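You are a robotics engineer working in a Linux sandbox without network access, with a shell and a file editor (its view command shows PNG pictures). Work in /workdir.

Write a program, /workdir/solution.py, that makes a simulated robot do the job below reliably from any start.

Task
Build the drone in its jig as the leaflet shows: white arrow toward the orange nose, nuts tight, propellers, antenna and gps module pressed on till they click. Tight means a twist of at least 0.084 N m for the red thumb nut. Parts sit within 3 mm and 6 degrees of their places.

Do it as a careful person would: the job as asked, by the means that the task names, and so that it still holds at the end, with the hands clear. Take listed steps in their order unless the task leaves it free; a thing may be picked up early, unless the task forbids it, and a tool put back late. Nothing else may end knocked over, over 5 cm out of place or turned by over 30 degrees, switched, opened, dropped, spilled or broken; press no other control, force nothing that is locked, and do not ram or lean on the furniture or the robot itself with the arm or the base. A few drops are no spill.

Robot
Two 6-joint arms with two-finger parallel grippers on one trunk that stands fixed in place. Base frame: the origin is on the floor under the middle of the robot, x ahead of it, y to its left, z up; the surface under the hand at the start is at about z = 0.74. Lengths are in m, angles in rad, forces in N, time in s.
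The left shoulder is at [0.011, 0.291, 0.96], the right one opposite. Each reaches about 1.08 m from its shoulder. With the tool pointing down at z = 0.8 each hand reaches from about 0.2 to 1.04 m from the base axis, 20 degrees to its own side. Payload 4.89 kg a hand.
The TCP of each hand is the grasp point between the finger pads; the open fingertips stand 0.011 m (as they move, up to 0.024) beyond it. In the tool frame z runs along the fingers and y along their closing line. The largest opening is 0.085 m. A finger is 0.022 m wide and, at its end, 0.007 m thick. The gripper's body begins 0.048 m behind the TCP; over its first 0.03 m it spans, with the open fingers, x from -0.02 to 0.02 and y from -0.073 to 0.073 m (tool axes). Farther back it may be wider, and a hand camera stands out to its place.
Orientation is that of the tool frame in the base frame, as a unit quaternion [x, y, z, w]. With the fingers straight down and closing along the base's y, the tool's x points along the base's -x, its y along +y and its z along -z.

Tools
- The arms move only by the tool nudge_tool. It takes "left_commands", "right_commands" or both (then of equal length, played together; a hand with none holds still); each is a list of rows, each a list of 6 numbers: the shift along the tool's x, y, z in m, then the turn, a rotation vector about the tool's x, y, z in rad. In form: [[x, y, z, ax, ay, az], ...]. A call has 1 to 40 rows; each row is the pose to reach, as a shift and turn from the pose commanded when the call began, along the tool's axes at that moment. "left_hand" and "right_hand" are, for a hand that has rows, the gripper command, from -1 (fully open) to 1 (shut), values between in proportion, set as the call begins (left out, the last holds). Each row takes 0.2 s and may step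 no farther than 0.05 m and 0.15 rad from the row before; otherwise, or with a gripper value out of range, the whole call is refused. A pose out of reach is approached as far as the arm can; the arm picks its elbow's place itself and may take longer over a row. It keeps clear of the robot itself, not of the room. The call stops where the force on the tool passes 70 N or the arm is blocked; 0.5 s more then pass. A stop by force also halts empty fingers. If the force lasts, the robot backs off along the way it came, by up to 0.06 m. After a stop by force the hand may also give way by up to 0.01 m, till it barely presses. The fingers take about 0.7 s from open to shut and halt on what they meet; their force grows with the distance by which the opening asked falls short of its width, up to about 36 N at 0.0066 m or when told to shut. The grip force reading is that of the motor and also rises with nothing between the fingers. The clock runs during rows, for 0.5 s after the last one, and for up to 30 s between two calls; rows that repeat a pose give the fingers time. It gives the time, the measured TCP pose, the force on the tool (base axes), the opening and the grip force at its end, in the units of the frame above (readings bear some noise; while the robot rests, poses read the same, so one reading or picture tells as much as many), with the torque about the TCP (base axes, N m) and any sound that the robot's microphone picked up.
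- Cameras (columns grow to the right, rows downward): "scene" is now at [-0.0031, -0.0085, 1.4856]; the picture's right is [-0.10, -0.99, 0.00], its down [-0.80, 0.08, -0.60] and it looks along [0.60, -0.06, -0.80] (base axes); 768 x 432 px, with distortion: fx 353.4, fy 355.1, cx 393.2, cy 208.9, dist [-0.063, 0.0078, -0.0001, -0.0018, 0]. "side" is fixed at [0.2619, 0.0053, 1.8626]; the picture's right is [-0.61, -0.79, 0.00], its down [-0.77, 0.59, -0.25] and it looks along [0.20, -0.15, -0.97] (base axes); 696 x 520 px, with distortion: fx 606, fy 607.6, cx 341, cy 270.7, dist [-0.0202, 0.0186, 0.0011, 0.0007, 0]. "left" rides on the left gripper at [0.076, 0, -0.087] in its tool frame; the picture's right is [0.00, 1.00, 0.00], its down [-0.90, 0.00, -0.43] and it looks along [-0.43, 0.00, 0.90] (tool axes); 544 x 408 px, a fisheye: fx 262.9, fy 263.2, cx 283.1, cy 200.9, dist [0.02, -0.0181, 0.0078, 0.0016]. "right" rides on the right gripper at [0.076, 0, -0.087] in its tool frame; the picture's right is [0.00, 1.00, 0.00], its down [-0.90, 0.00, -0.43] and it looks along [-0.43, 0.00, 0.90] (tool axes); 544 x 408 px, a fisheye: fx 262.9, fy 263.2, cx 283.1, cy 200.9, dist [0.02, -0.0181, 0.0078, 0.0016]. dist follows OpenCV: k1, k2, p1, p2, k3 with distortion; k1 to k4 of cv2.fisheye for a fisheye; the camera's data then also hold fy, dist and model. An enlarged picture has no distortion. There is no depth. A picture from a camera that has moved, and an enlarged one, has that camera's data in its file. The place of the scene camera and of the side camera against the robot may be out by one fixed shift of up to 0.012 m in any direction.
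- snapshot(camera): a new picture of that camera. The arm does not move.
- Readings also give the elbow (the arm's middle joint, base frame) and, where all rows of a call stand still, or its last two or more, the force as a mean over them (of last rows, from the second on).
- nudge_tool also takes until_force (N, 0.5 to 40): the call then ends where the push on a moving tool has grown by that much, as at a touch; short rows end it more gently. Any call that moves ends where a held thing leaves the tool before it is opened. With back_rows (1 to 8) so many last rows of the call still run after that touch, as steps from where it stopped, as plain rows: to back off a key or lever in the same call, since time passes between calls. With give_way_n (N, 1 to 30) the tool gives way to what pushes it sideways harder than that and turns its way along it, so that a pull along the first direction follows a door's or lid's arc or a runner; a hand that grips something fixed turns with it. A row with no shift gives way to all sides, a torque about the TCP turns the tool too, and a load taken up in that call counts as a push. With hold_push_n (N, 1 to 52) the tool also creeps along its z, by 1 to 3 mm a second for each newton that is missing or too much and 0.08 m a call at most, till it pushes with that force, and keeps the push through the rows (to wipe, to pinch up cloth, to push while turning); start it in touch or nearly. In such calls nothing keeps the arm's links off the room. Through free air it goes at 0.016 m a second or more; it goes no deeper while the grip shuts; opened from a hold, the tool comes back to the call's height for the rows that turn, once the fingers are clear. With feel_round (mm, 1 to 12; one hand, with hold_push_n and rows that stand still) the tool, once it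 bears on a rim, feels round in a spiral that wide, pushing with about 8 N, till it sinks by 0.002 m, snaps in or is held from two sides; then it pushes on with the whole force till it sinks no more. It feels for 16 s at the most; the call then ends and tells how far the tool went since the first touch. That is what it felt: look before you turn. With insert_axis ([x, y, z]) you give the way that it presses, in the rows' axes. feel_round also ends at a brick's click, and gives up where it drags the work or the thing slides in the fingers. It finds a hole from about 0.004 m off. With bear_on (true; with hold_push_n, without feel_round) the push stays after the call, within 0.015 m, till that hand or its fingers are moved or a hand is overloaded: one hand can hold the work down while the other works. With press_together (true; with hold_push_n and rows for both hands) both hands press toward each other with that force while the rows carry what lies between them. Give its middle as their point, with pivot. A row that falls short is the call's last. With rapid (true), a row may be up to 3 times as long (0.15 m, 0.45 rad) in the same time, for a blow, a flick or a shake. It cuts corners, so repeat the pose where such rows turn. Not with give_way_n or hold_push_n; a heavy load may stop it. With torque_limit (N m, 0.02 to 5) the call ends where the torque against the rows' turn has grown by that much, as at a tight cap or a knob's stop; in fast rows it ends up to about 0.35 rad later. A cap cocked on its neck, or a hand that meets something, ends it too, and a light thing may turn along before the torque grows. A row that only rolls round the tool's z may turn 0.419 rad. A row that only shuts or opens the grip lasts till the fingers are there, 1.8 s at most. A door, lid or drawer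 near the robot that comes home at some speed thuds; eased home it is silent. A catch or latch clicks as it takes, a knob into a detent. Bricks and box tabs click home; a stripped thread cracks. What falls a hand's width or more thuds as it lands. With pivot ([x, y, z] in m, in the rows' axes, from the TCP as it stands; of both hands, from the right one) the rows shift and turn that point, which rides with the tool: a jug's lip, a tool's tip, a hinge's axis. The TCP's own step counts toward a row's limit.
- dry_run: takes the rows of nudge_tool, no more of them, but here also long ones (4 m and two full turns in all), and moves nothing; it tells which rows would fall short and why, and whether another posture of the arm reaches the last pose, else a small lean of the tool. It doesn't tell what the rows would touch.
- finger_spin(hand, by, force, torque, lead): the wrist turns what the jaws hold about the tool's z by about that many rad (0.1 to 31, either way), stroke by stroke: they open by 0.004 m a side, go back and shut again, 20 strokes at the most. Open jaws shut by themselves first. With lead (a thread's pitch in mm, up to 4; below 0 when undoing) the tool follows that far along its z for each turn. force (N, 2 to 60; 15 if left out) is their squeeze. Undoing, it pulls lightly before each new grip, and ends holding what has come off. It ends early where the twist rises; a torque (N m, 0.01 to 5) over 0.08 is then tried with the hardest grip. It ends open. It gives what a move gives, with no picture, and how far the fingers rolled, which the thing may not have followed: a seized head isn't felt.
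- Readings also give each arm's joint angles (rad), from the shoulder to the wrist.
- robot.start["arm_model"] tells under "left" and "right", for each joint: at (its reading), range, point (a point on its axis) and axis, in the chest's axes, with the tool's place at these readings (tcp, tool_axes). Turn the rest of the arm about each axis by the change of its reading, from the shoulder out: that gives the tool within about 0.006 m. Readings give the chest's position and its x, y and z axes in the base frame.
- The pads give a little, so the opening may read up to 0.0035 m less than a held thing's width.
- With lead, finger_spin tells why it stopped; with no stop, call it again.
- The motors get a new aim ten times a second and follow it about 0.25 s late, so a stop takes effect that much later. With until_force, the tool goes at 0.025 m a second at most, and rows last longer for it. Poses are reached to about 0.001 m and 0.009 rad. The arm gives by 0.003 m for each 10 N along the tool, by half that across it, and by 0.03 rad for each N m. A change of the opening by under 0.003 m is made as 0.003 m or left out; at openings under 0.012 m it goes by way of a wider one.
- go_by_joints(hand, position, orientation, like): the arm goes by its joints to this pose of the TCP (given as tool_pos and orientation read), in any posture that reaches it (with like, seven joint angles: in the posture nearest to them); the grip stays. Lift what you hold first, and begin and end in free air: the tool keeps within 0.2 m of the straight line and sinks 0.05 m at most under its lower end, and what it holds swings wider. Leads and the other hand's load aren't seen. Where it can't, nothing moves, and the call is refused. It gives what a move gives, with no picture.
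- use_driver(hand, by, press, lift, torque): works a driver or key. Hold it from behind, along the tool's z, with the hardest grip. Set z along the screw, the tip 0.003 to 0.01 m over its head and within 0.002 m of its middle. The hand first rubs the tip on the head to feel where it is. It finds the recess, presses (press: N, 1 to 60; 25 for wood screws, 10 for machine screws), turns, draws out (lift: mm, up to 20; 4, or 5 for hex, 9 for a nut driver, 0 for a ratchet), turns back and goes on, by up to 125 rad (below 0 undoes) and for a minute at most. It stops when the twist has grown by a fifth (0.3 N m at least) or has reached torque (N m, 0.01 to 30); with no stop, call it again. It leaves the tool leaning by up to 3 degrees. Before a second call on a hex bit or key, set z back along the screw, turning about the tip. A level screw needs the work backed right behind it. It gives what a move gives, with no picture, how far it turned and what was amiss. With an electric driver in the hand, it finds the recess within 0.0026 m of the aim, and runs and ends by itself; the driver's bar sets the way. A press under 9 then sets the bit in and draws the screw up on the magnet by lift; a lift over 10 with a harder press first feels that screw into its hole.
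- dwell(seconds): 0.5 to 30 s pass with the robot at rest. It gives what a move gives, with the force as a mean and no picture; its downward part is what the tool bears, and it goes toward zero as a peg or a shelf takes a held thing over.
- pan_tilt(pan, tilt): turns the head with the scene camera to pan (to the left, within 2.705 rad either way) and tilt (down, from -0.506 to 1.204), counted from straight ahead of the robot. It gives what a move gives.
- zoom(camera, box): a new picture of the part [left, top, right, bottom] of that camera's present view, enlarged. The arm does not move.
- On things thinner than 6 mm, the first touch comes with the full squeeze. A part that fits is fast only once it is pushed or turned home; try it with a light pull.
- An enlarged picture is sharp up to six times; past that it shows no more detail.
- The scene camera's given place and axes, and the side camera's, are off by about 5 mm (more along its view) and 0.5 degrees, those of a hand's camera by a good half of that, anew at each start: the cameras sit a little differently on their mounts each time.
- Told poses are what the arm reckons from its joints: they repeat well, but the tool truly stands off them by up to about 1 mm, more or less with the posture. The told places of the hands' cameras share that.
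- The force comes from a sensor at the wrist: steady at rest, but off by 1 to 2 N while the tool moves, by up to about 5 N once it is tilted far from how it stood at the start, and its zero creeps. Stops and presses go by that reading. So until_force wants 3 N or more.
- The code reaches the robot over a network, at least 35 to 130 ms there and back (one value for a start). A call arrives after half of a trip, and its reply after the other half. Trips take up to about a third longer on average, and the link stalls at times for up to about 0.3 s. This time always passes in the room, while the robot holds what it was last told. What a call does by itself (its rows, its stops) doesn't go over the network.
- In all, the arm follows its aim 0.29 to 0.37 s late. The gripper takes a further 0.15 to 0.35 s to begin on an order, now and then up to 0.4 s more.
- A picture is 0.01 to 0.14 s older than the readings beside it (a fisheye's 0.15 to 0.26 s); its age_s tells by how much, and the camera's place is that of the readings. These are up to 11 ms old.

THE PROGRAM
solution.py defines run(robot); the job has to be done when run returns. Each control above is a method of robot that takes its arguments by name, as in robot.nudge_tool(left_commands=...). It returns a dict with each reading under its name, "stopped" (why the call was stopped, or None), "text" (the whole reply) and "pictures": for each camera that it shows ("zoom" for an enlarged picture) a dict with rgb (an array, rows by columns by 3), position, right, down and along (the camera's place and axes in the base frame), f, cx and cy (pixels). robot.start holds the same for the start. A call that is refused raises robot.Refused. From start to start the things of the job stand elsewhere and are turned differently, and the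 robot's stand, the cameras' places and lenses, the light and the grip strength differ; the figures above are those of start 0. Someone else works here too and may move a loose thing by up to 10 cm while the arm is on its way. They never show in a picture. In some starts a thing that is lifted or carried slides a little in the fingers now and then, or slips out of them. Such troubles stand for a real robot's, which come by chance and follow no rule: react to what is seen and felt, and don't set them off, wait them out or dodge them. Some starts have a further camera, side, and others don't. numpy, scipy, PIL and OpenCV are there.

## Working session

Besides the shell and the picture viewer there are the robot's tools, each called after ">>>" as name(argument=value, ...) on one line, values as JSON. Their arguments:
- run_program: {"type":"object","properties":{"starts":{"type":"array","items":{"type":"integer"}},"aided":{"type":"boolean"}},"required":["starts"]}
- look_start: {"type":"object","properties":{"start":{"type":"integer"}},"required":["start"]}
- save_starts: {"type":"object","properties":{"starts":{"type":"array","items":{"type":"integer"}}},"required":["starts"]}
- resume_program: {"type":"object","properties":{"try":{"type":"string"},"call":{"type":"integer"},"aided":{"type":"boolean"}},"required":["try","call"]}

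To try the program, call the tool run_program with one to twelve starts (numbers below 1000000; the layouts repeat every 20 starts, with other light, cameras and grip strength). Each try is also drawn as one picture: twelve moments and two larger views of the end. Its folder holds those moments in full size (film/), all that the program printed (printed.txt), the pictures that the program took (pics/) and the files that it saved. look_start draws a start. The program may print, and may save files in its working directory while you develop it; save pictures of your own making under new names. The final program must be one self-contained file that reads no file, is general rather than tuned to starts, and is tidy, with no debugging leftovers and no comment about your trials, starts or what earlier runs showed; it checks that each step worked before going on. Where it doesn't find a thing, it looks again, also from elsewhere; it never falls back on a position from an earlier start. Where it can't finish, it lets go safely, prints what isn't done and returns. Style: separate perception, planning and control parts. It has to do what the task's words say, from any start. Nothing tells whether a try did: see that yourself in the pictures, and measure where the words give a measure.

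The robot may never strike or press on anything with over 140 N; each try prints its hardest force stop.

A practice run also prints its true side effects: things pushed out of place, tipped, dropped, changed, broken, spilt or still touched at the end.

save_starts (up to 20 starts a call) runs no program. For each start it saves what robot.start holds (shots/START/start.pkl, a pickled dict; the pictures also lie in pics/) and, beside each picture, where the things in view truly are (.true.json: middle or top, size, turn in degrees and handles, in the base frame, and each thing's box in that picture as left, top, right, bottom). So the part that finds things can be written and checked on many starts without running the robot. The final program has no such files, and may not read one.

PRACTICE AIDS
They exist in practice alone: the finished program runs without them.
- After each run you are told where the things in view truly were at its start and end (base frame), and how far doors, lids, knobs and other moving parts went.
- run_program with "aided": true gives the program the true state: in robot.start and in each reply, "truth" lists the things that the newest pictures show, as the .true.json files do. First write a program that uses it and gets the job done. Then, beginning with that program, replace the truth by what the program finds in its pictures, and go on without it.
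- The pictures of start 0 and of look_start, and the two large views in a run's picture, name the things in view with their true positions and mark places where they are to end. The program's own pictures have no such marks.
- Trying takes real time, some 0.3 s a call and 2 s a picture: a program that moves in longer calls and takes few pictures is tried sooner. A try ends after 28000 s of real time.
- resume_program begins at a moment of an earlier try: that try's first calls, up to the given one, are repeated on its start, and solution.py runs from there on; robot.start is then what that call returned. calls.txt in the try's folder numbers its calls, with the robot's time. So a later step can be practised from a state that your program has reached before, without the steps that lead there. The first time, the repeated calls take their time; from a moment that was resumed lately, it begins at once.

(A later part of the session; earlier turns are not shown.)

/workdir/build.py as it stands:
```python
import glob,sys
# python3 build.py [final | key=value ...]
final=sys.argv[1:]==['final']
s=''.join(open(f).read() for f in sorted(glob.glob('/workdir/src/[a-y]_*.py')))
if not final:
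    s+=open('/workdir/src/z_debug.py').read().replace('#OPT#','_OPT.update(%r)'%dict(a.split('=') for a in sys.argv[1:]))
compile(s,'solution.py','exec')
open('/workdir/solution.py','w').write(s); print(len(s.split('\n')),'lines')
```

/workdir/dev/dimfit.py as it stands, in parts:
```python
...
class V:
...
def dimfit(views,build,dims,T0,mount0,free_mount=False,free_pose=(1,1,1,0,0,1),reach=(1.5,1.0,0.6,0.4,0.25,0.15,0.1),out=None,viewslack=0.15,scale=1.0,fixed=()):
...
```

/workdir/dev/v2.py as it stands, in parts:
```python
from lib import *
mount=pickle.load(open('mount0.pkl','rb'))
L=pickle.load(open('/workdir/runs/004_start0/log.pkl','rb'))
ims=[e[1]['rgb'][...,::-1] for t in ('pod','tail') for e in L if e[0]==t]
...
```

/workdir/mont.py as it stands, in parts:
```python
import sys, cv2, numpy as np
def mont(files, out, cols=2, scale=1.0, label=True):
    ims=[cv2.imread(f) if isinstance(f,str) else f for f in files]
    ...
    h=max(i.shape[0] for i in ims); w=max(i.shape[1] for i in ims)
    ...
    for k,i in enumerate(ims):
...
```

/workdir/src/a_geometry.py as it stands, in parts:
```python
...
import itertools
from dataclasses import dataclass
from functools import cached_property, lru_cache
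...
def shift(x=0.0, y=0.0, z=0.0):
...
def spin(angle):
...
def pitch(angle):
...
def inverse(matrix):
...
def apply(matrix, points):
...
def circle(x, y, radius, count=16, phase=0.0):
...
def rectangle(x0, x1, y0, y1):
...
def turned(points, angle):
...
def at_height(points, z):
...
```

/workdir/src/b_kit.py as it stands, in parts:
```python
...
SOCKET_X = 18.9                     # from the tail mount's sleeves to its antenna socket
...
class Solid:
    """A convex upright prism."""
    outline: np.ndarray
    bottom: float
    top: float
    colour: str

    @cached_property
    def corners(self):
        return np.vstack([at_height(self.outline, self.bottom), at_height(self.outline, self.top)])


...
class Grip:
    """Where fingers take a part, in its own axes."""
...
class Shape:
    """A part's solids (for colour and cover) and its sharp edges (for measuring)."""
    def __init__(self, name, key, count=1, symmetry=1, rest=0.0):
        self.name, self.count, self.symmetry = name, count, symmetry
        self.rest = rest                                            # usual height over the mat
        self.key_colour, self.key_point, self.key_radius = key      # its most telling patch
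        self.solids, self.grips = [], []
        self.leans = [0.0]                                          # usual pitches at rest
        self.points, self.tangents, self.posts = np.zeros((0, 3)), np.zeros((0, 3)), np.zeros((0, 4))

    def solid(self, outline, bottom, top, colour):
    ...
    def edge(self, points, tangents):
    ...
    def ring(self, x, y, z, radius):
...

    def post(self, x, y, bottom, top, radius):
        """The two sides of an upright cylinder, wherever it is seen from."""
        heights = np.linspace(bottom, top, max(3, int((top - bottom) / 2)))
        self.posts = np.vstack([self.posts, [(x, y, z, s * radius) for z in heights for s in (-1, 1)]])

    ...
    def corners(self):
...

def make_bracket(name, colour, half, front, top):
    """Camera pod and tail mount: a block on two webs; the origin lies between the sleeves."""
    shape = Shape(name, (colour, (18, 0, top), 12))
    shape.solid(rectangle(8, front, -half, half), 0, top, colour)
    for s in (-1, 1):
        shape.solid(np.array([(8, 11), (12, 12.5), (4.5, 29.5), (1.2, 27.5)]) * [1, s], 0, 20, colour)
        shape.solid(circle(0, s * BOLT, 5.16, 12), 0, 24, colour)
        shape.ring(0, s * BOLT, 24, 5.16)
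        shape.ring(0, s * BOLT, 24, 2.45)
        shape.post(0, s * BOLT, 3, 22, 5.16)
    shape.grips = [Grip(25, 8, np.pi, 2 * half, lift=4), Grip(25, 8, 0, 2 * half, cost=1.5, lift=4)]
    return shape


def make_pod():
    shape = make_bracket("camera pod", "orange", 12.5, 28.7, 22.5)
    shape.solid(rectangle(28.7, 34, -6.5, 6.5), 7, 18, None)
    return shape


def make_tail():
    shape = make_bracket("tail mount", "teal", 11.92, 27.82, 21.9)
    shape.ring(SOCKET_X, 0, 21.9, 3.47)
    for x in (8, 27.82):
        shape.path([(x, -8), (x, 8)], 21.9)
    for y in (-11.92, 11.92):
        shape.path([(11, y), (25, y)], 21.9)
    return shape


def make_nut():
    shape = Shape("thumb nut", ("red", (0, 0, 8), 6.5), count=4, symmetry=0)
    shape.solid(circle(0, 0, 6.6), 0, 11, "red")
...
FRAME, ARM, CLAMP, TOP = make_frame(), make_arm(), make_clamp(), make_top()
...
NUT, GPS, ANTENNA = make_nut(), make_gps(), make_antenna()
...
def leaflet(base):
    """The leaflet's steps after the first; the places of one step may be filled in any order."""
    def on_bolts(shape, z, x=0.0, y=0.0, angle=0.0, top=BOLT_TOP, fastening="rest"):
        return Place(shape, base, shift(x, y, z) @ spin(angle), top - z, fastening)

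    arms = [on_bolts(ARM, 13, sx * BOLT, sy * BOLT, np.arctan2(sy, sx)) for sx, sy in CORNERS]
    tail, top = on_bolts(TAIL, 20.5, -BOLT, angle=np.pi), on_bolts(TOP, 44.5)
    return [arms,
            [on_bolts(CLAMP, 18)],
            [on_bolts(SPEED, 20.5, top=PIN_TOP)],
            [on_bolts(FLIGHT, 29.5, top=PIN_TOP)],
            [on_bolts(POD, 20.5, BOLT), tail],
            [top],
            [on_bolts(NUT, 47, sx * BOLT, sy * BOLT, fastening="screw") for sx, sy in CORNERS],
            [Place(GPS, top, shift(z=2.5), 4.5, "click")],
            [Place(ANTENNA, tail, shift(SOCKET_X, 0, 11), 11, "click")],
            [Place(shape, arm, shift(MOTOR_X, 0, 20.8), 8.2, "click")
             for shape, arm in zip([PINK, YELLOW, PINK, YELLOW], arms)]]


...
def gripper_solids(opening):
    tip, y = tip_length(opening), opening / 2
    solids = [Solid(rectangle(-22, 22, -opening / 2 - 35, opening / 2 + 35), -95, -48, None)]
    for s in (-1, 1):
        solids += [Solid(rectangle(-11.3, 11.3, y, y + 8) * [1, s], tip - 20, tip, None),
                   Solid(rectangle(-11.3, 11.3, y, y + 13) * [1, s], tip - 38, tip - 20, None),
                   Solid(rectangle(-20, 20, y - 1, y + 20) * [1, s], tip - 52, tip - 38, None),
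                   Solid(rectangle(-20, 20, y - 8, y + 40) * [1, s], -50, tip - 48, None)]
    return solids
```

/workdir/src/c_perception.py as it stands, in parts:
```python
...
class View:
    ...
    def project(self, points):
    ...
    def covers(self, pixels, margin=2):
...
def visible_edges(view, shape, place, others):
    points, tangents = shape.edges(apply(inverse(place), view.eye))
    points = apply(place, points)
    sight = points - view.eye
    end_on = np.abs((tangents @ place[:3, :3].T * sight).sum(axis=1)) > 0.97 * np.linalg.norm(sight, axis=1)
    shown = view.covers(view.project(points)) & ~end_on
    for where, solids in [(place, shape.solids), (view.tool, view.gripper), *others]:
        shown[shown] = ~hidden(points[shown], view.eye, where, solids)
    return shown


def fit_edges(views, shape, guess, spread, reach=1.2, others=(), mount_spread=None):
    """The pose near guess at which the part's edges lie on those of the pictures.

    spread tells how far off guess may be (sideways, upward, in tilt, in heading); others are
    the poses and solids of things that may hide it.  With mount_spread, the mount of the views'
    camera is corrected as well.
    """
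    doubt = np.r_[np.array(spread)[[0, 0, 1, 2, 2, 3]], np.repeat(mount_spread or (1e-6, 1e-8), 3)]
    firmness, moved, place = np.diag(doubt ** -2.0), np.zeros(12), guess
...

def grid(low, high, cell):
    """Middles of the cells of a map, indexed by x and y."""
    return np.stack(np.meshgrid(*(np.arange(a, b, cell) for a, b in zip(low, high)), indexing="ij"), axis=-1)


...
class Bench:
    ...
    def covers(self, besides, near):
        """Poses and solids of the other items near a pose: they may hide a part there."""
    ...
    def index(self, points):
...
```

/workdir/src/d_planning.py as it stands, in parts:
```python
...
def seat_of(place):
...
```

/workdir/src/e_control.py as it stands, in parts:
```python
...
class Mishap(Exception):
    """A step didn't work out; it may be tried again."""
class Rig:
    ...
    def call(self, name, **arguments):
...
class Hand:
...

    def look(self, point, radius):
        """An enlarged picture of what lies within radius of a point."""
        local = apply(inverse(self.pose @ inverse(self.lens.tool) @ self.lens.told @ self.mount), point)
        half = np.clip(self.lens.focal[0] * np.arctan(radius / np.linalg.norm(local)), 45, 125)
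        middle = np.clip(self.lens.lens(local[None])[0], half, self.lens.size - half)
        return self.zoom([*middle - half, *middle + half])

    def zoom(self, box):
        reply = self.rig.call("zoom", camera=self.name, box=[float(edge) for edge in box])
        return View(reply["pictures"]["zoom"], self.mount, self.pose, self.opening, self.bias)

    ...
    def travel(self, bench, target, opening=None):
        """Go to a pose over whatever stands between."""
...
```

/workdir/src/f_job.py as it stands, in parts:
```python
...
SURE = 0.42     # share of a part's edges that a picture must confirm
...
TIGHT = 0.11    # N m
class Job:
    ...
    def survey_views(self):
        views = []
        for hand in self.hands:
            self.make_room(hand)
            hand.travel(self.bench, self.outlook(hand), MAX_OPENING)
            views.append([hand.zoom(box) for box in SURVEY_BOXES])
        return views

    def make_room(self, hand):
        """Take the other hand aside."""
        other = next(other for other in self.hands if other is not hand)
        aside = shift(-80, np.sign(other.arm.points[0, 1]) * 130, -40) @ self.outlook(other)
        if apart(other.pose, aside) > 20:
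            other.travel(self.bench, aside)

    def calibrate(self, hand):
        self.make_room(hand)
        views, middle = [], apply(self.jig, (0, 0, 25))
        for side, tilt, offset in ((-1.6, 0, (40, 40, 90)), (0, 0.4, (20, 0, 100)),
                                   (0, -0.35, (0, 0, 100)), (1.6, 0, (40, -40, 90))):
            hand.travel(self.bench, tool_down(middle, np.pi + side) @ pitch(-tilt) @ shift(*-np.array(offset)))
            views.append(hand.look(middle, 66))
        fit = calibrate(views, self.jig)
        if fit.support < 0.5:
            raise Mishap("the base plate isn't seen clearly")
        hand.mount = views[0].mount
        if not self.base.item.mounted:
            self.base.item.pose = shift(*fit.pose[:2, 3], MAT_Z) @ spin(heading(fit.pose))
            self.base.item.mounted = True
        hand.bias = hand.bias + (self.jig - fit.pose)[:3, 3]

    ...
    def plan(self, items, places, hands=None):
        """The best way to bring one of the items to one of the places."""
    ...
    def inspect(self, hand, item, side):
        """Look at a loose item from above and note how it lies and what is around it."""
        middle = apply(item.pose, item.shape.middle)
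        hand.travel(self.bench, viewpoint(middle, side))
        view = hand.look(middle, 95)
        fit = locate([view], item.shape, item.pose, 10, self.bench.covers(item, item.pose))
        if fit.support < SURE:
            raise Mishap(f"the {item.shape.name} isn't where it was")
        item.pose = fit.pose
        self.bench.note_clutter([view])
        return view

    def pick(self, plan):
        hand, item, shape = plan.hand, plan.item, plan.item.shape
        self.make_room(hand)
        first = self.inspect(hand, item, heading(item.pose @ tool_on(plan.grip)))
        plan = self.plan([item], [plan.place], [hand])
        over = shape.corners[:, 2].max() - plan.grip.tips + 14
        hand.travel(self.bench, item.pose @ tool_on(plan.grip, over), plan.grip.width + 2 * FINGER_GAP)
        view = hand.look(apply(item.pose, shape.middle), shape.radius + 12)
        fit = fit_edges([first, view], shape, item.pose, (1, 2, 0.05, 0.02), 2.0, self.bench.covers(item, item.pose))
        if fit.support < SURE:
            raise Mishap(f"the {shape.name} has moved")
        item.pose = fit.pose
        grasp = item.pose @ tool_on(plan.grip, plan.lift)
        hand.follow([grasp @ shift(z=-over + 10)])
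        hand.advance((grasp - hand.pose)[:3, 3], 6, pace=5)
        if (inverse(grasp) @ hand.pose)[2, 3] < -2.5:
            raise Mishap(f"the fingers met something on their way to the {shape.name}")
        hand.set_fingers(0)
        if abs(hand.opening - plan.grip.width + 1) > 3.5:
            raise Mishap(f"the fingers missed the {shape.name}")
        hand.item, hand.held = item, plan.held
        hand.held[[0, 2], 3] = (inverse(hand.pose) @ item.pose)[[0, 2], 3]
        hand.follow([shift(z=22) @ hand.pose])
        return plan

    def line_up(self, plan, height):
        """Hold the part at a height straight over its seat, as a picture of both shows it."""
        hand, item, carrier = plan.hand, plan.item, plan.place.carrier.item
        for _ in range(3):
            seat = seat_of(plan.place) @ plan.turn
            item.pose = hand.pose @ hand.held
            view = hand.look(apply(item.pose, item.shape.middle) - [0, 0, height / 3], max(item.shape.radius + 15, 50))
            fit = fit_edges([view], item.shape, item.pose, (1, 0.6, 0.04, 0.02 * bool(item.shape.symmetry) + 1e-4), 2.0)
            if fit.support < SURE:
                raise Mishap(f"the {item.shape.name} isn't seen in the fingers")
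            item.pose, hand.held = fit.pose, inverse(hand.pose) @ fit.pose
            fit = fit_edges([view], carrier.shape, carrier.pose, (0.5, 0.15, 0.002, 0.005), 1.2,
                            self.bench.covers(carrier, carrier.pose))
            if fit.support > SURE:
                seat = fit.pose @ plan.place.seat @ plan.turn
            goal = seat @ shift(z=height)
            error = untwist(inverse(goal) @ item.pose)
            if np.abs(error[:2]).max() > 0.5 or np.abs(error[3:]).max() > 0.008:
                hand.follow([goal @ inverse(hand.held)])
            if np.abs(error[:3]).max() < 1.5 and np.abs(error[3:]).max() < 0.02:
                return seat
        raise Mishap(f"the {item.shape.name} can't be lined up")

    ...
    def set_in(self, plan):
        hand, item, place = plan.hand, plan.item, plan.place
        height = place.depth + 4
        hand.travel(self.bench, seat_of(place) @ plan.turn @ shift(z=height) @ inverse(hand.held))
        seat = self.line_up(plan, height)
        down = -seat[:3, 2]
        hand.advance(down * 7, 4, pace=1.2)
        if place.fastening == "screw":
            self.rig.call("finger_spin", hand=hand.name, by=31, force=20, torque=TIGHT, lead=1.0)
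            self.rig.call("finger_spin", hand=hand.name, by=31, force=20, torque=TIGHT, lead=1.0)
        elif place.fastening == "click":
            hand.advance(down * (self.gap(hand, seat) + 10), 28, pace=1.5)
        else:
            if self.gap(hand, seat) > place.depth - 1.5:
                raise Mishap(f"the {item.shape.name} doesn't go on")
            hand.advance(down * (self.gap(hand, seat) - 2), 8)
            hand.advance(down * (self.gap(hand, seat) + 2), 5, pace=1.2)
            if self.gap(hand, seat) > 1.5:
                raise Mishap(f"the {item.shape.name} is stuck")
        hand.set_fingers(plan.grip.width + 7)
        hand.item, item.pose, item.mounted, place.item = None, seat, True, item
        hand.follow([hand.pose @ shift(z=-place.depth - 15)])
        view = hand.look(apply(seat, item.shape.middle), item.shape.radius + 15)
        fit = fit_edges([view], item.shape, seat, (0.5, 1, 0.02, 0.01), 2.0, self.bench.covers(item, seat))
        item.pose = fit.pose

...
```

View /tmp/a.png

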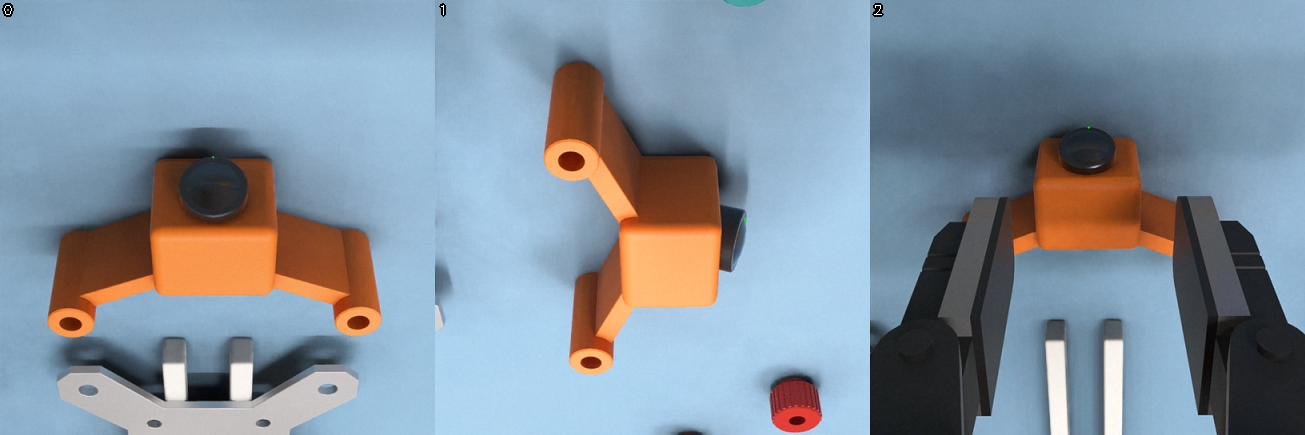

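```bash
cd /workdir; python3 - <<'E'
s=open('src/b_kit.py').read()
a=s.index("    def post(self"); b=s.index("    @cached_property\n    def corners(self):\n        return np.vstack([solid")
s=s[:a]+'''    def rod(self, start, end, radius):
        """The two sides of a cylinder, wherever it is seen from."""
        way = np.subtract(end, start)
        length = np.linalg.norm(way)
        self.rods = np.vstack([self.rods, [np.r_[point, way / length, s * radius] for s in (-1, 1)
                                           for point in np.linspace(start, end, max(3, int(length / 2)))]])

    def post(self, x, y, bottom, top, radius):
        self.rod((x, y, bottom), (x, y, top), radius)

    def edges(self, eye):
        """Edge points and their directions as seen from eye (in the part's axes)."""
        middles, axes, radius = self.rods[:, :3], self.rods[:, 3:6], self.rods[:, 6:]
        across = np.cross(axes, eye - middles)
        distance = np.linalg.norm(across, axis=1, keepdims=True) + 1e-9
        sine, across = np.minimum(np.abs(radius) / distance, 1), across / distance
        sides = middles + radius * np.sqrt(1 - sine ** 2) * across + np.abs(radius) * sine * np.cross(across, axes)
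        return np.vstack([self.points, sides]), np.vstack([self.tangents, axes])

'''+s[b:]
s=s.replace("self.points, self.tangents, self.posts = np.zeros((0, 3)), np.zeros((0, 3)), np.zeros((0, 4))","self.points, self.tangents, self.rods = np.zeros((0, 3)), np.zeros((0, 3)), np.zeros((0, 7))")
s=s.replace('''Solid(rectangle(-20, 20, y - 1, y + 20) * [1, s], tip - 52, tip - 38, None),
                   Solid(rectangle(-20, 20, y - 8, y + 40) * [1, s], -50, tip - 48, None)]''','''Solid(rectangle(-15, 15, y + 0.5, y + 22) * [1, s], tip - 52, tip - 38, None),
                   Solid(rectangle(-20, 20, min(y + 0.5, 7 + y / 2), y + 40) * [1, s], -50, tip - 48, None)]''')
open('src/b_kit.py','w').write(s)
E
cd dev; cat > d5.py <<'E'
from lib import *
import dimfit as DF
mount=pickle.load(open('mount0.pkl','rb'))
L=pickle.load(open('/workdir/runs/004_start0/log.pkl','rb'))
class M2(DF.M):
    def __init__(s): super().__init__(); s.sh=Shape('x',(0,0,0))
    def samples(s,eye):
        P,T=super().samples(eye); P2,T2=s.sh.edges(eye); return np.vstack([P,P2]),np.vstack([T,T2])
DF.M=M2
def pod(m,d):
    for s in (-1,1):
        m.ring(0,s*31.82,24,5.16); m.ring(0,s*31.82,24,2.45); m.post(0,s*31.82,3,22,5.16); m.solid(circle(0,s*31.82,5.16),0,24)
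        m.solid(np.array([(8, 11), (12, 12.5), (4.5, 29.5), (1.2, 27.5)]) * [1, s], 0, 20)
    r=d.r
    for x in (d.x0+r,d.x1-r):
        for z in (r,d.z1-r): m.sh.rod((x,-9,z),(x,9,z),r)
    for y in (-d.h+r,d.h-r):
        for z in (r,d.z1-r): m.sh.rod((12,y,z),(25,y,z),r)
        m.sh.rod((d.x1-r,y,4),(d.x1-r,y,19),r)
    m.solid(rectangle(d.x0+.5,d.x1-.5,-d.h+.5,d.h-.5),.5,d.z1-.5)
    c=circle(0,0,1,30); ax=np.array([np.cos(d.t/10),0,np.sin(d.t/10)]); up=np.array([-ax[2],0,ax[0]])
    m.P.append(np.array([d.lx,0,d.lz])+d.lr*(c[:,:1]*[0,1,0]+c[:,1:]*up)); m.T.append(-c[:,1:]*[0,1,0]+c[:,:1]*up)
    m.sh.rod(np.array([d.lx,0,d.lz])-4*ax,np.array([d.lx,0,d.lz])-ax,d.lr)
DF.dimfit([DF.V(e[1]) for e in L if e[0]=='pod'],pod,dict(x0=7,x1=28,z1=22,h=12.9,r=1.8,lx=33,lz=13,lr=6.5,t=0),shift(632.8,-297.36,750.43)@spin(np.pi),mount,out='/tmp/a.png',scale=0.6)
E
python3 d5.py
```

```text
pose [ 632.899 -297.377  750.458    0.       0.       3.14 ] support 0.81
x0=8.05 x1=28.66 z1=22.81 h=12.77 r=0.00 lx=33.36 lz=15.20 lr=6.88 t=3.06
view shifts [[0.03, 0.08, -0.02], [0.09, 0.06, -0.01], [-0.08, -0.04, -0.0], [-0.04, -0.1, 0.03]]
```

View /tmp/a.png

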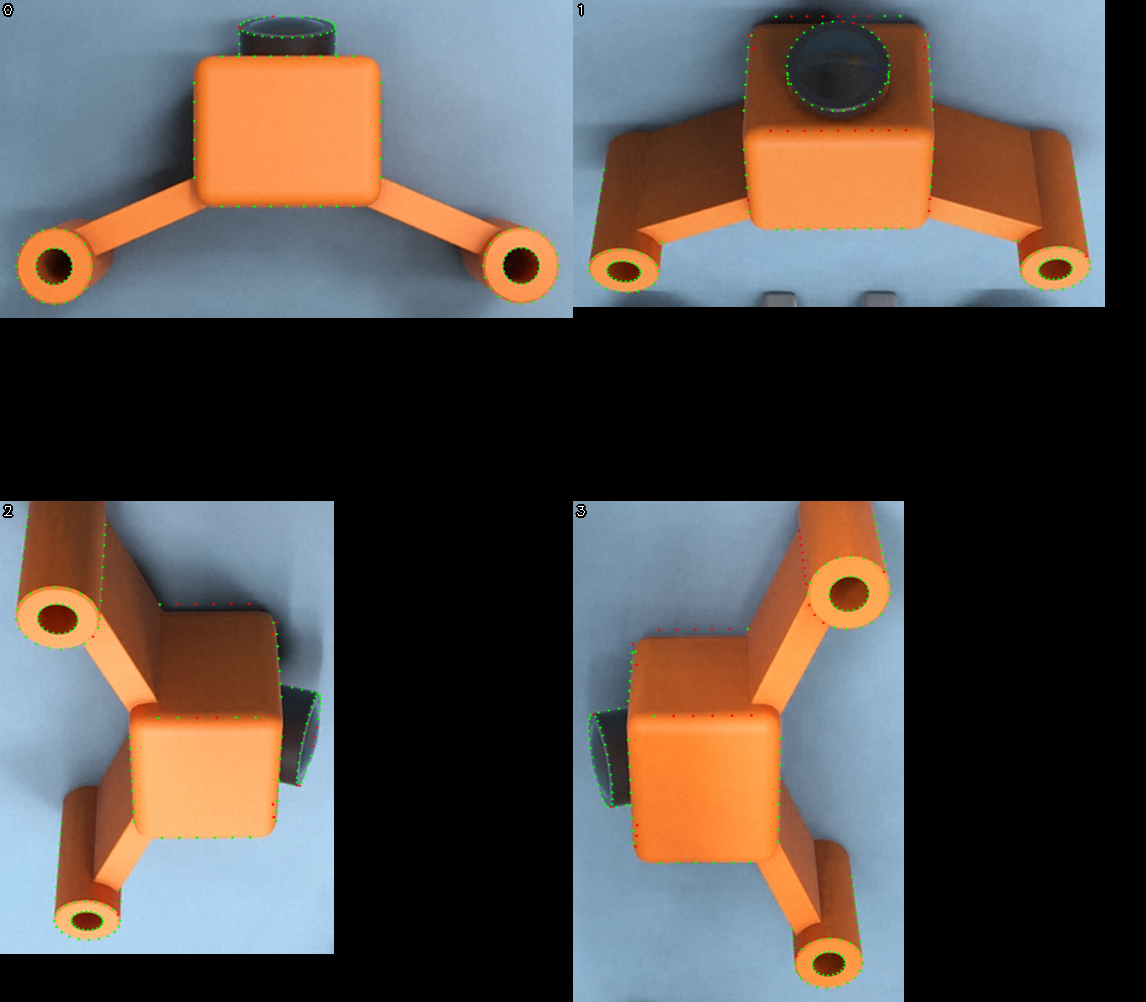

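```bash
cd /workdir/dev; sed -i 's/dict(x0=7,x1=28,z1=22,h=12.9,r=1.8,lx=33,lz=13,lr=6.5,t=0)/dict(x0=7.8,x1=28.8,z1=24,z0=0,h=13,r=2,lx=33.36,lz=15.2,lr=6.88,t=3)/; s/for z in (r,d.z1-r)/for z in (d.z0+r,d.z1-r)/; s/scale=0.6)/scale=0.6,fixed=("r",),reach=(0.6,0.4,0.25,0.15,0.1))/' d5.py; python3 d5.py
```

```text
pose [ 632.895 -297.384  750.45     0.       0.       3.14 ] support 0.83
x0=8.01 x1=28.78 z1=23.84 z0=0.59 h=12.87 r=2.00 lx=33.37 lz=15.23 lr=6.88 t=3.08
view shifts [[0.05, 0.09, -0.05], [0.07, 0.06, 0.01], [-0.08, -0.04, -0.0], [-0.03, -0.11, 0.05]]
```

```bash
cd /workdir; python3 - <<'E'
s=open('src/b_kit.py').read()
s=s.replace('''def make_bracket(name, colour, half, front, top):
    """Camera pod and tail mount: a block on two webs; the origin lies between the sleeves."""
    shape = Shape(name, (colour, (18, 0, top), 12))
    shape.solid(rectangle(8, front, -half, half), 0, top, colour)
''','''def make_bracket(name, colour, width):
    """Camera pod and tail mount: two sleeves, with the origin between them, carry a block on webs."""
    shape = Shape(name, (colour, (18, 0, 22), 12))
''').replace('''Grip(25, 8, np.pi, 2 * half, lift=4), Grip(25, 8, 0, 2 * half, cost=1.5, lift=4)''','''Grip(25, 8, np.pi, width, lift=4), Grip(25, 8, 0, width, cost=3, lift=4)''')
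a=s.index("def make_pod"); b=s.index("    shape.ring(SOCKET_X")
s=s[:a]+'''def make_pod():
    shape = make_bracket("camera pod", "orange", 25.8)
    shape.solid(rectangle(8.5, 28.3, -12.4, 12.4), 1.0, 23.3, "orange")
    shape.solid(rectangle(28.3, 31.3, -6.3, 6.3), 9, 20.5, None)
    for z in (2.6, 21.85):
        for x in (10, 26.8):
            shape.rod((x, -9, z), (x, 9, z), 2)
        for y in (-10.87, 10.87):
            shape.rod((13, y, z), (25, y, z), 2)
    lens, around = shift(33.37, 0, 15.23) @ pitch(np.pi / 2 - 0.31), circle(0, 0, 1, 30)
    shape.edge(apply(lens, at_height(6.88 * around, 0)), at_height(turned(around, np.pi / 2), 0) @ lens[:3, :3].T)
    return shape


def make_tail():
    shape = make_bracket("tail mount", "teal", 23.8)
    shape.solid(rectangle(8, 27.82, -11.92, 11.92), 0, 21.9, "teal")
'''+s[b:]
s=s.replace('shift(SOCKET_X, 0, 11), 11, "click"','shift(SOCKET_X, 0, 9), 13, "click"')
open('src/b_kit.py','w').write(s)

s=open('src/c_perception.py').read()
s=s.replace('''    points, tangents = shape.edges(apply(inverse(place), view.eye))
    points = apply(place, points)
    sight''','''    points, tangents = shape.edges(apply(inverse(place), view.eye))
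    points = apply(place, points)
    sight''')
s=s.replace('''def fit_edges(''','''def edge_pixels(view, shape, place, others=()):
    points = shape.edges(apply(inverse(place), view.eye))[0]
    return view.project(apply(place, points[visible_edges(view, shape, place, others)]))


def fit_edges(''',1)
open('src/c_perception.py','w').write(s)

s=open('src/e_control.py').read()
a=s.index("    def look(self"); b=s.index("    def zoom")
s=s[:a]+'''    def sight(self):
        """The camera's whole view from where the hand stands, without a picture."""
        view = copy(self.lens)
        view.told, view.mount = self.pose @ inverse(view.tool) @ view.told, self.mount
        view.tool, view.gripper = self.pose, gripper_solids(self.opening)
        return view

    def look(self, things, margin):
        """An enlarged picture of what can be seen of these items, with a margin (mm) around them."""
        view = self.sight()
        pixels = np.vstack([view.project(apply(things[0].pose, things[0].shape.middle)),
                            *(edge_pixels(view, thing.shape, thing.pose) for thing in things)])
        low, high = pixels.min(axis=0), pixels.max(axis=0)
        scale = view.focal[0] / np.linalg.norm(things[0].key - view.eye)
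        half = np.clip((high - low).max() / 2 + margin * scale, 45, 125)
        middle = np.clip((low + high) / 2, half, view.size - half)
        return self.zoom([*middle - half, *middle + half])

'''+s[b:]
open('src/e_control.py','w').write(s)
s=open('src/a_geometry.py').read()
s=s.replace("from dataclasses","from copy import copy\nfrom dataclasses")
open('src/a_geometry.py','w').write(s)

s=open('src/f_job.py').read()
s=s.replace("hand.look(middle, 66)","hand.look([self.base.item], 18)")
s=s.replace("hand.look(middle, 95)","hand.look([item], 45)")
s=s.replace("hand.look(apply(item.pose, shape.middle), shape.radius + 12)","hand.look([item], 10)")
s=s.replace("hand.look(apply(item.pose, item.shape.middle) - [0, 0, height / 3], max(item.shape.radius + 15, 50))","hand.look([item, carrier], 6)")
s=s.replace("hand.look(apply(seat, item.shape.middle), item.shape.radius + 15)","hand.look([item], 10)")
open('src/f_job.py','w').write(s)
E
ls runs/008_start0/state; python3 build.py resume=/workdir/runs/008_start0/state/151.pkl
```

```text
117.pkl
134.pkl
151.pkl
25.pkl
43.pkl
61.pkl
80.pkl
98.pkl
1606 lines
```

>>> resume_program(try="008_start0", call=151)

```text
start 0: the program ran to its end; ended at 285 s after 48 calls; force stops 0; side effects: kit top is still touched; picture: runs/009_start0/film.png
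truly, at the start (base frame, m): motor arm middle [0.425, 0.032, 0.762], turned -60.0 degrees; motor arm middle [0.456, -0.144, 0.765], turned -24.0 degrees; motor arm middle [0.512, -0.007, 0.766], turned -71.0 degrees; motor arm middle [0.694, -0.006, 0.766], turned -40.0 degrees; silver clamp plate middle [0.71, -0.3, 0.76], turned -90.0 degrees; blue speed controller middle [0.521, -0.259, 0.754], turned -147.0 degrees; green flight controller middle [0.517, -0.357, 0.754], turned -113.0 degrees; orange camera pod middle [0.618, -0.298, 0.762], turned -90.0 degrees; teal tail mount middle [0.615, -0.4, 0.762], turned -90.0 degrees; top plate middle [0.71, -0.402, 0.762], turned -90.0 degrees; red thumb nut middle [0.608, -0.189, 0.755], turned -61.0 degrees; red thumb nut middle [0.443, -0.323, 0.755], turned -113.0 degrees; red thumb nut middle [0.46, -0.371, 0.755], turned -90.0 degrees; red thumb nut middle [0.578, -0.219, 0.755], turned 23.0 degrees; white gps module middle [0.513, -0.431, 0.757], turned -88.0 degrees; push-in antenna middle [0.47, -0.492, 0.784], turned -90.0 degrees
truly, at the end (base frame, m): motor arm middle [0.548, -0.166, 0.771], turned -135.0 degrees; motor arm middle [0.641, -0.073, 0.771], turned 45.0 degrees; motor arm middle [0.642, -0.166, 0.771], turned -45.0 degrees; motor arm middle [0.548, -0.073, 0.771], turned 136.0 degrees; silver clamp plate middle [0.595, -0.12, 0.769], turned -90.0 degrees; blue speed controller middle [0.599, -0.12, 0.775], turned -90.0 degrees; green flight controller middle [0.596, -0.12, 0.784], turned -90.0 degrees; orange camera pod middle [0.548, -0.12, 0.782], turned -90.0 degrees; teal tail mount middle [0.639, -0.12, 0.782], turned -90.0 degrees; top plate middle [0.596, -0.119, 0.809],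 turned -90.0 degrees; red thumb nut middle [0.608, -0.189, 0.755], turned -61.0 degrees; red thumb nut middle [0.443, -0.323, 0.755], turned -113.0 degrees; red thumb nut middle [0.46, -0.371, 0.755], turned -90.0 degrees; red thumb nut middle [0.578, -0.219, 0.755], turned 23.0 degrees; white gps module middle [0.513, -0.431, 0.757], turned -88.0 degrees; push-in antenna middle [0.47, -0.492, 0.784], turned -90.0 degrees
1474, in set_in
    raise Mishap(f"the {item.shape.name} doesn't go on")
<run_path>.Mishap: the top plate doesn't go on
```

```bash
cd /workdir; grep -v 'follow<\|set_fingers\|locate<\|^ ' runs/009_start0/log.txt | cut -c1-170; cd dev; python3 fv.py 009 $(grep 'line_up<set_in base' ../runs/009_start0/log.txt | sed 's/^\[\([0-9]*\)\].*/\1/' | tail -3)
```

```text
[151] === tail mount right at (604.4,-399.5,750.0 y0.0 l0.0) cost 6.9 cpu 1 real 395
[155]    fit pick<do tail mount v[153, 155] (603.1,-399.5,749.3 y-0.2 l0.4) s0.91/246 d(-0.04 -0.05 -0.27 | -0.2 -0.0 -0.0)
[157] t226 r advance<pick r5 {'until_force': 6} -> (628.6,-399.7,781.1 y179.8 l0.6) F[-0.2, -0.1, 0.6] w33.9 
[159]    plan Grip(x=25, tips=8, side=3.141592653589793, width=23.8, cost=0.0, lift=4) lift 0.0 cost 6.9
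[161]    fit line_up<set_in tail mount v[161] (627.5,-118.8,808.9 y-0.4 l0.5) s0.92/129 d(-0.22 0.43 0.37 | -0.3 0.3 -0.1)
[161]    fit line_up<set_in base plate v[161] (595.1,-119.1,750.0 y179.9 l0.1) s0.69/122 d(-0.27 -0.28 -0.01 | -0.0 0.1 0.2)
[163] t236 r advance<set_in r6 {'until_force': 4} -> (652.6,-120.3,833.9 y179.7 l0.3) F[0.1, -0.2, 0.4] w24.1 
[164] t238 r advance<set_in r11 {'until_force': 8} -> (652.6,-120.2,804.3 y179.7 l0.4) F[-0.1, -0.1, 0.8] w24.1 
[165] t240 r advance<set_in r4 {'until_force': 5} -> (652.6,-120.1,801.1 y179.7 l0.3) F[-0.5, 0.1, 2.9] w24.1 
[168]    fit set_in<do tail mount v[168] (626.8,-119.3,770.5 y-0.1 l1.4) s0.96/125 d(-0.07 -0.08 -0.06 | -0.0 1.5 -0.1)
[168] === camera pod right at (634.1,-294.8,750.0 y-178.6 l0.0) cost 7.9 cpu 1 real 444
[172]    fit pick<do camera pod v[170, 172] (632.9,-297.4,749.2 y179.9 l0.2) s0.87/242 d(0.05 -0.05 -0.24 | -0.3 -0.3 0.1)
[174] t250 r advance<pick r5 {'until_force': 6} -> (608.0,-297.6,780.9 y179.7 l0.1) F[0.2, -0.5, 0.9] w36.0 
[176]    plan Grip(x=25, tips=8, side=0, width=25.8, cost=3, lift=4) lift 0.0 cost 7.9
[178]    fit line_up<set_in camera pod v[178] (562.6,-118.3,810.0 y-179.7 l0.6) s0.70/74 d(0.15 -0.90 -0.06 | 0.3 -0.6 0.5)
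[178]    fit line_up<set_in base plate v[178] (594.6,-119.6,750.0 y179.8 l0.0) s0.76/51 d(0.20 0.17 0.01 | -0.0 -0.0 0.0)
[180] t259 r advance<set_in r6 {'until_force': 4} -> (538.3,-120.2,833.9 y179.3 l0.7) F[0.0, -0.2, 0.4] w25.9 
[181] t262 r advance<set_in r10 {'until_force': 8} -> (537.9,-120.1,804.3 y179.3 l0.7) F[-0.3, 0.0, 0.6] w25.9 
[182] t264 r advance<set_in r4 {'until_force': 5} -> (537.7,-120.2,801.1 y179.2 l0.7) F[-0.8, 0.4, 4.0] w25.9 
[185]    fit set_in<do camera pod v[185] (563.0,-119.7,770.2 y179.8 l2.2) s0.84/89 d(-0.20 0.23 -0.29 | 0.2 2.2 0.0)
[185] === top plate right at (710.3,-402.1,759.0 y0.0 l0.0) cost 7.8 cpu 2 real 491
[189]    fit pick<do top plate v[187, 189] (710.2,-401.3,757.8 y-0.3 l0.7) s0.71/519 d(0.26 -0.20 -1.00 | -0.2 -0.8 -0.1)
[191] t274 r advance<pick r3 {'until_force': 6} -> (710.5,-400.7,775.8 y179.4 l0.5) F[0.1, 0.3, 0.5] w55.6 
[193]    plan Grip(x=0, tips=-3, side=3.141592653589793, width=45.7, cost=0.0, lift=3.5) lift 0.0 cost 7.8
[195]    fit line_up<set_in top plate v[195] (593.8,-119.0,811.3 y-0.9 l2.3) s0.86/207 d(-0.55 0.69 1.37 | 1.9 0.3 -0.6)
[195]    fit line_up<set_in base plate v[195] (596.7,-119.3,750.1 y179.8 l0.0) s0.85/20 d(-1.91 -0.08 0.06 | 0.0 0.0 -0.0)
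[197]    fit line_up<set_in top plate v[197] (596.8,-120.0,809.9 y-0.2 l0.3) s0.85/207 d(-0.26 0.02 -0.22 | 0.1 0.0 0.1)
[197]    fit line_up<set_in base plate v[197] (596.4,-119.3,750.1 y179.8 l0.0) s0.83/24 d(-1.65 -0.12 0.05 | 0.0 0.0 0.0)
[199] t285 r advance<set_in r6 {'until_force': 4} -> (596.7,-119.0,821.7 y-179.5 l1.7) F[-1.1, 0.4, 1.4] w45.8 STOP row 6 (right hand): touch
[199] MISHAP the top plate doesn't go on
[199] Traceback (most recent call last):
<run_path>.Mishap: the top plate doesn't go on

[199] END cpu 2 real 528
```

View /tmp/a.png

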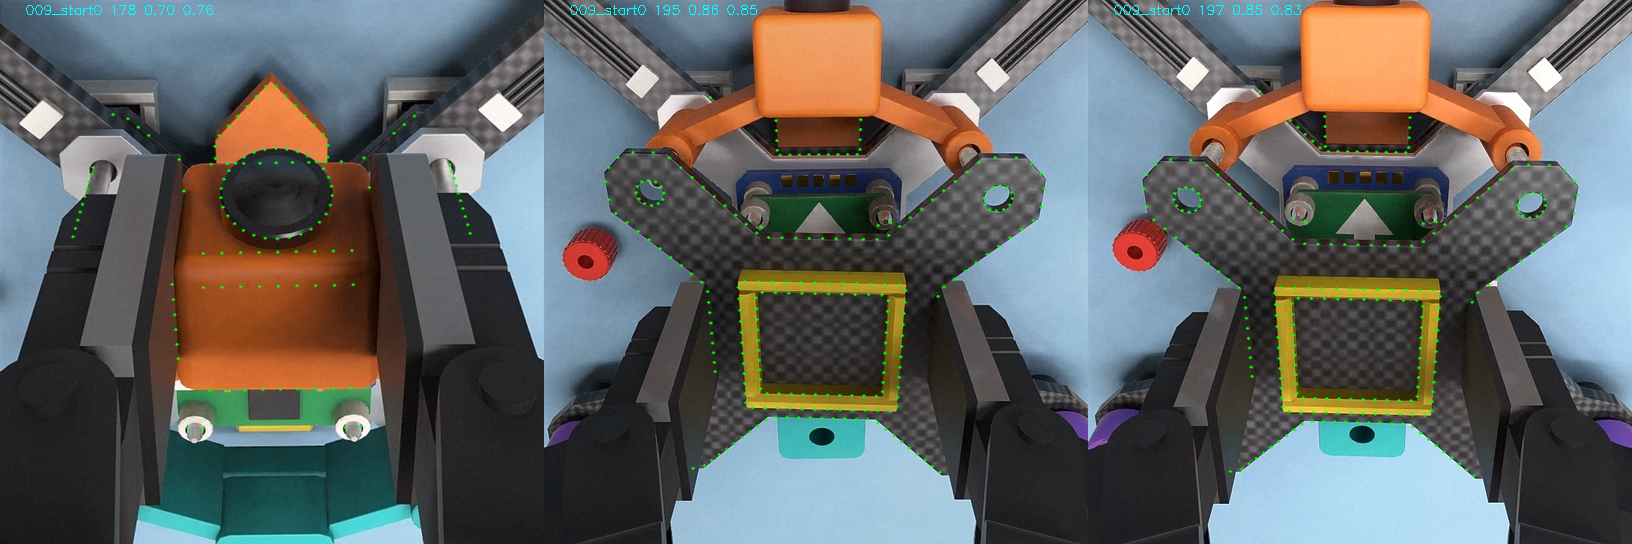

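```bash
cd /workdir; python3 - <<'E'
s=open('src/c_perception.py').read()
s=s.replace('''def grid(low, high, cell):''','''def joined(carrier, items):
    """A shape, in the carrier's axes, that has the edges of these items too."""
    shape = copy(carrier.shape)
    for item in items:
        place, rods = inverse(carrier.pose) @ item.pose, item.shape.rods
        shape.edge(apply(place, item.shape.points), item.shape.tangents @ place[:3, :3].T)
        shape.rods = np.vstack([shape.rods, np.c_[apply(place, rods[:, :3]), rods[:, 3:6] @ place[:3, :3].T, rods[:, 6]]])
    return shape


def grid(low, high, cell):''')
open('src/c_perception.py','w').write(s)
s=open('src/f_job.py').read()
a=s.index("            fit = fit_edges([view], carrier.shape"); b=s.index("            goal = seat @")
s=s[:a]+'''            others = [other for other in self.bench.items if other.mounted and other is not carrier]
            shape = joined(carrier, others) if carrier.shape is FRAME else carrier.shape
            fit = fit_edges([*views, view], shape, carrier.pose, (0.4, 0.2, 0.002, 0.004), 0.8,
                            self.bench.covers(carrier, carrier.pose))
            if fit.support > SURE and fit.seen > 60:
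                seat = fit.pose @ plan.place.seat @ plan.turn
'''+s[b:]
s=s.replace('''    def line_up(self, plan, height):''','''    def line_up(self, plan, height, views):''')
s=s.replace('''        hand.travel(self.bench, seat_of(place) @ plan.turn @ shift(z=height) @ inverse(hand.held))
        seat = self.line_up(plan, height)
''','''        views = []
        if place.carrier is not self.base:
            carrier = place.carrier.item
            hand.travel(self.bench, seat_of(place) @ plan.turn @ shift(z=height + 15) @ inverse(hand.held) @ shift(x=-45))
            item.pose = hand.pose @ hand.held
            views = [hand.look([carrier], 8)]
            fit = fit_edges(views, carrier.shape, carrier.pose, (1, 0.4, 0.02, 0.03), 2.0, self.bench.covers(carrier, carrier.pose))
            if fit.support < SURE:
                raise Mishap(f"the {carrier.shape.name} isn't seen in its place")
            carrier.pose = fit.pose
        hand.travel(self.bench, seat_of(place) @ plan.turn @ shift(z=height) @ inverse(hand.held))
        seat = self.line_up(plan, height, views)
''')
s=s.replace('''            self.rig.call("finger_spin", hand=hand.name, by=31, force=20, torque=TIGHT, lead=1.0)
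            self.rig.call("finger_spin", hand=hand.name, by=31, force=20, torque=TIGHT, lead=1.0)
''','''            hand.look([item], 10)
            for _ in range(4):
                reply = self.rig.call("finger_spin", hand=hand.name, by=18, force=20, torque=TIGHT, lead=1.0)
                item.pose = hand.pose @ hand.held
                fit_edges([hand.look([item], 10)], NUT, item.pose, (0.2, 3, 0.01, 1e-4), 2.0)
            raise SystemExit
''')
open('src/f_job.py','w').write(s)
E
ls runs/009_start0/state; python3 build.py resume=/workdir/runs/009_start0/state/185.pkl
```

```text
151.pkl
168.pkl
185.pkl
1632 lines
```

>>> resume_program(try="009_start0", call=185)

```text
start 0: the program ran to its end; ended at 496 s after 40 calls; force stops 0; side effects: none; picture: runs/010_start0/film.png
truly, at the start (base frame, m): motor arm middle [0.425, 0.032, 0.762], turned -60.0 degrees; motor arm middle [0.456, -0.144, 0.765], turned -24.0 degrees; motor arm middle [0.512, -0.007, 0.766], turned -71.0 degrees; motor arm middle [0.694, -0.006, 0.766], turned -40.0 degrees; silver clamp plate middle [0.71, -0.3, 0.76], turned -90.0 degrees; blue speed controller middle [0.521, -0.259, 0.754], turned -147.0 degrees; green flight controller middle [0.517, -0.357, 0.754], turned -113.0 degrees; orange camera pod middle [0.618, -0.298, 0.762], turned -90.0 degrees; teal tail mount middle [0.615, -0.4, 0.762], turned -90.0 degrees; top plate middle [0.71, -0.402, 0.762], turned -90.0 degrees; red thumb nut middle [0.608, -0.189, 0.755], turned -61.0 degrees; red thumb nut middle [0.443, -0.323, 0.755], turned -113.0 degrees; red thumb nut middle [0.46, -0.371, 0.755], turned -90.0 degrees; red thumb nut middle [0.578, -0.219, 0.755], turned 23.0 degrees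; white gps module middle [0.513, -0.431, 0.757], turned -88.0 degrees; push-in antenna middle [0.47, -0.492, 0.784], turned -90.0 degrees
truly, at the end (base frame, m): motor arm middle [0.548, -0.167, 0.771], turned -135.0 degrees; motor arm middle [0.64, -0.073, 0.771], turned 45.0 degrees; motor arm middle [0.641, -0.166, 0.771], turned -44.0 degrees; motor arm middle [0.547, -0.075, 0.771], turned 137.0 degrees; silver clamp plate middle [0.595, -0.12, 0.769], turned -90.0 degrees; blue speed controller middle [0.598, -0.12, 0.775], turned -90.0 degrees; green flight controller middle [0.594, -0.12, 0.784], turned -90.0 degrees; orange camera pod middle [0.548, -0.12, 0.782], turned -90.0 degrees; teal tail mount middle [0.638, -0.12, 0.783], turned -90.0 degrees; top plate middle [0.595, -0.121, 0.798], turned -90.0 degrees; red thumb nut middle [0.608, -0.189, 0.755], turned -61.0 degrees; red thumb nut middle [0.443, -0.323, 0.755], turned -113.0 degrees; red thumb nut middle [0.46, -0.371, 0.755], turned -90.0 degrees; red thumb nut middle [0.563, -0.152, 0.802], turned -149.0 degrees; white gps module middle [0.513, -0.431, 0.757], turned -88.0 degrees; push-in antenna middle [0.47, -0.492, 0.784], turned -90.0 degrees
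```

```bash
cd /workdir; grep -v 'follow<\|set_fingers\|locate<\|^ ' runs/010_start0/log.txt | cut -c1-330; cd dev; python3 fv.py 010 $(grep 'fit.*thumb' ../runs/010_start0/log.txt | sed 's/^\[\([0-9]*\)\].*/\1/' | uniq | head -6)
```

```text
[185] === top plate right at (710.3,-402.1,759.0 y0.0 l0.0) cost 7.8 cpu 0 real 78
[189]    fit pick<do top plate v[187, 189] (710.2,-401.7,758.0 y-0.2 l0.5) s0.73/517 d(0.11 0.20 -0.79 | 0.0 -0.6 -0.0)
[191] t274 r advance<pick r3 {'until_force': 6} -> (710.6,-402.2,776.4 y179.8 l0.4) F[-0.2, -0.1, 0.4] w55.6 
[193]    plan Grip(x=0, tips=-3, side=3.141592653589793, width=45.7, cost=0.0, lift=3.5) lift 0.0 cost 7.8
[195]    fit line_up<set_in top plate v[195] (593.8,-118.7,808.9 y-0.4 l0.2) s0.87/207 d(-0.62 0.43 0.80 | 0.1 0.1 -0.1)
[195]    fit line_up<set_in base plate v[195] (594.8,-119.6,749.9 y179.4 l0.1) s0.72/370 d(0.04 0.16 -0.08 | 0.1 0.0 -0.4)
[197] t284 r advance<set_in r6 {'until_force': 4} -> (596.5,-120.1,820.4 y179.8 l0.5) F[-0.1, 0.4, 0.4] w45.8 
[198] t285 r advance<set_in r3 {'until_force': 8} -> (596.3,-120.2,814.0 y179.8 l0.5) F[-0.2, 0.3, 0.7] w45.8 
[199] t287 r advance<set_in r4 {'until_force': 5} -> (596.3,-120.1,812.2 y179.8 l0.5) F[-0.6, 0.2, 1.2] w45.8 STOP row 4 (right hand): touch
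[202]    fit set_in<do top plate v[202] (595.0,-119.7,794.4 y-0.7 l0.1) s0.90/229 d(0.26 -0.19 -0.07 | 0.1 0.2 -0.0)
[202] === thumb nut right at (579.7,-218.5,750.0 y0.0 l0.0) cost 3.2 cpu 1 real 123
[206]    fit pick<do thumb nut v[204, 206] (580.4,-218.1,749.3 y-0.0 l11.7) s0.79/138 d(0.03 0.05 -2.26 | 0.0 0.1 -0.0)
[208] t296 r advance<pick r3 {'until_force': 6} -> (575.5,-218.3,775.4 y-179.7 l11.4) F[-0.6, 0.1, 0.9] w23.4 
[210]    plan Grip(x=0, tips=1.8, side=3.141592653589793, width=13.2, cost=0.0, lift=2.0) lift 0.0 cost 3.7
[212]    fit line_up<set_in thumb nut v[212] (564.5,-150.6,809.4 y-0.7 l1.8) s0.64/56 d(0.75 0.57 -0.19 | 0.2 2.1 -0.0)
[212]    fit line_up<set_in base plate v[212] (594.8,-119.7,750.0 y179.5 l0.1) s0.74/428 d(-0.03 0.29 -0.03 | 0.1 -0.1 -0.3)
[214]    fit line_up<set_in thumb nut v[214] (563.1,-150.5,809.6 y-0.2 l0.8) s0.54/57 d(0.41 0.69 -0.45 | 0.7 0.4 -0.0)
[214]    fit line_up<set_in base plate v[214] (594.9,-119.6,749.9 y179.5 l0.1) s0.73/425 d(-0.13 0.20 -0.13 | 0.0 -0.1 -0.3)
[216] t307 r advance<set_in r6 {'until_force': 4} -> (561.3,-152.2,831.1 y179.4 l2.5) F[0.0, -0.3, 0.8] w12.3 STOP row 6 (right hand): touch
[218] t370 r set_in<do r0 {'by': 18, 'force': 20, 'torque': 0.11, 'lead': 1.0} -> (562.1,-152.2,830.1 y48.3 l2.4) F[-0.1, 0.1, 0.8] w19.6 
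[218]    TEXT fingers rolled: 17.994 / strokes: 7
[219]    fit set_in<do thumb nut v[219] (562.7,-153.5,796.5 y-131.6 l4.7) s0.54/72 d(-0.06 -1.40 -6.28 | 0.9 -0.4 0.0)
[220] t432 r set_in<do r0 {'by': 18, 'force': 20, 'torque': 0.11, 'lead': 1.0} -> (561.8,-151.7,829.3 y48.1 l2.1) F[-0.2, -0.3, 0.6] w19.6 
[220]    TEXT fingers rolled: 15.708 / strokes: 6
[221]    fit set_in<do thumb nut v[221] (562.4,-152.9,795.0 y-131.9 l4.3) s0.62/73 d(-0.05 -1.36 -6.99 | 0.6 -0.4 0.0)
[222] t483 r set_in<do r0 {'by': 18, 'force': 20, 'torque': 0.11, 'lead': 1.0} -> (562.1,-151.8,828.6 y-168.1 l2.3) F[-0.3, 0.4, 0.4] w19.6 STOP the twist at the wrist rose to the torque asked for
[222]    TEXT fingers rolled: 6.667 / strokes: 5 / stopped: the twist at the wrist rose to the torque asked for
[223]    fit set_in<do thumb nut v[223] (563.5,-151.5,794.3 y11.8 l1.0) s0.79/73 d(-0.02 -0.26 -6.98 | 0.3 -0.3 0.0)
[224] t495 r set_in<do r0 {'by': 18, 'force': 20, 'torque': 0.11, 'lead': 1.0} -> (562.2,-151.8,828.6 y-171.5 l2.3) F[-0.1, 0.0, 0.6] w19.6 STOP the twist at the wrist rose to the torque asked for
[224]    TEXT fingers rolled: 0.017 / strokes: 2 / stopped: the twist at the wrist rose to the torque asked for
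[225]    fit set_in<do thumb nut v[225] (563.7,-151.6,794.8 y8.4 l1.0) s0.81/73 d(-0.03 -0.32 -6.51 | 0.3 -0.2 0.0)
[225] END cpu 2 real 717
```

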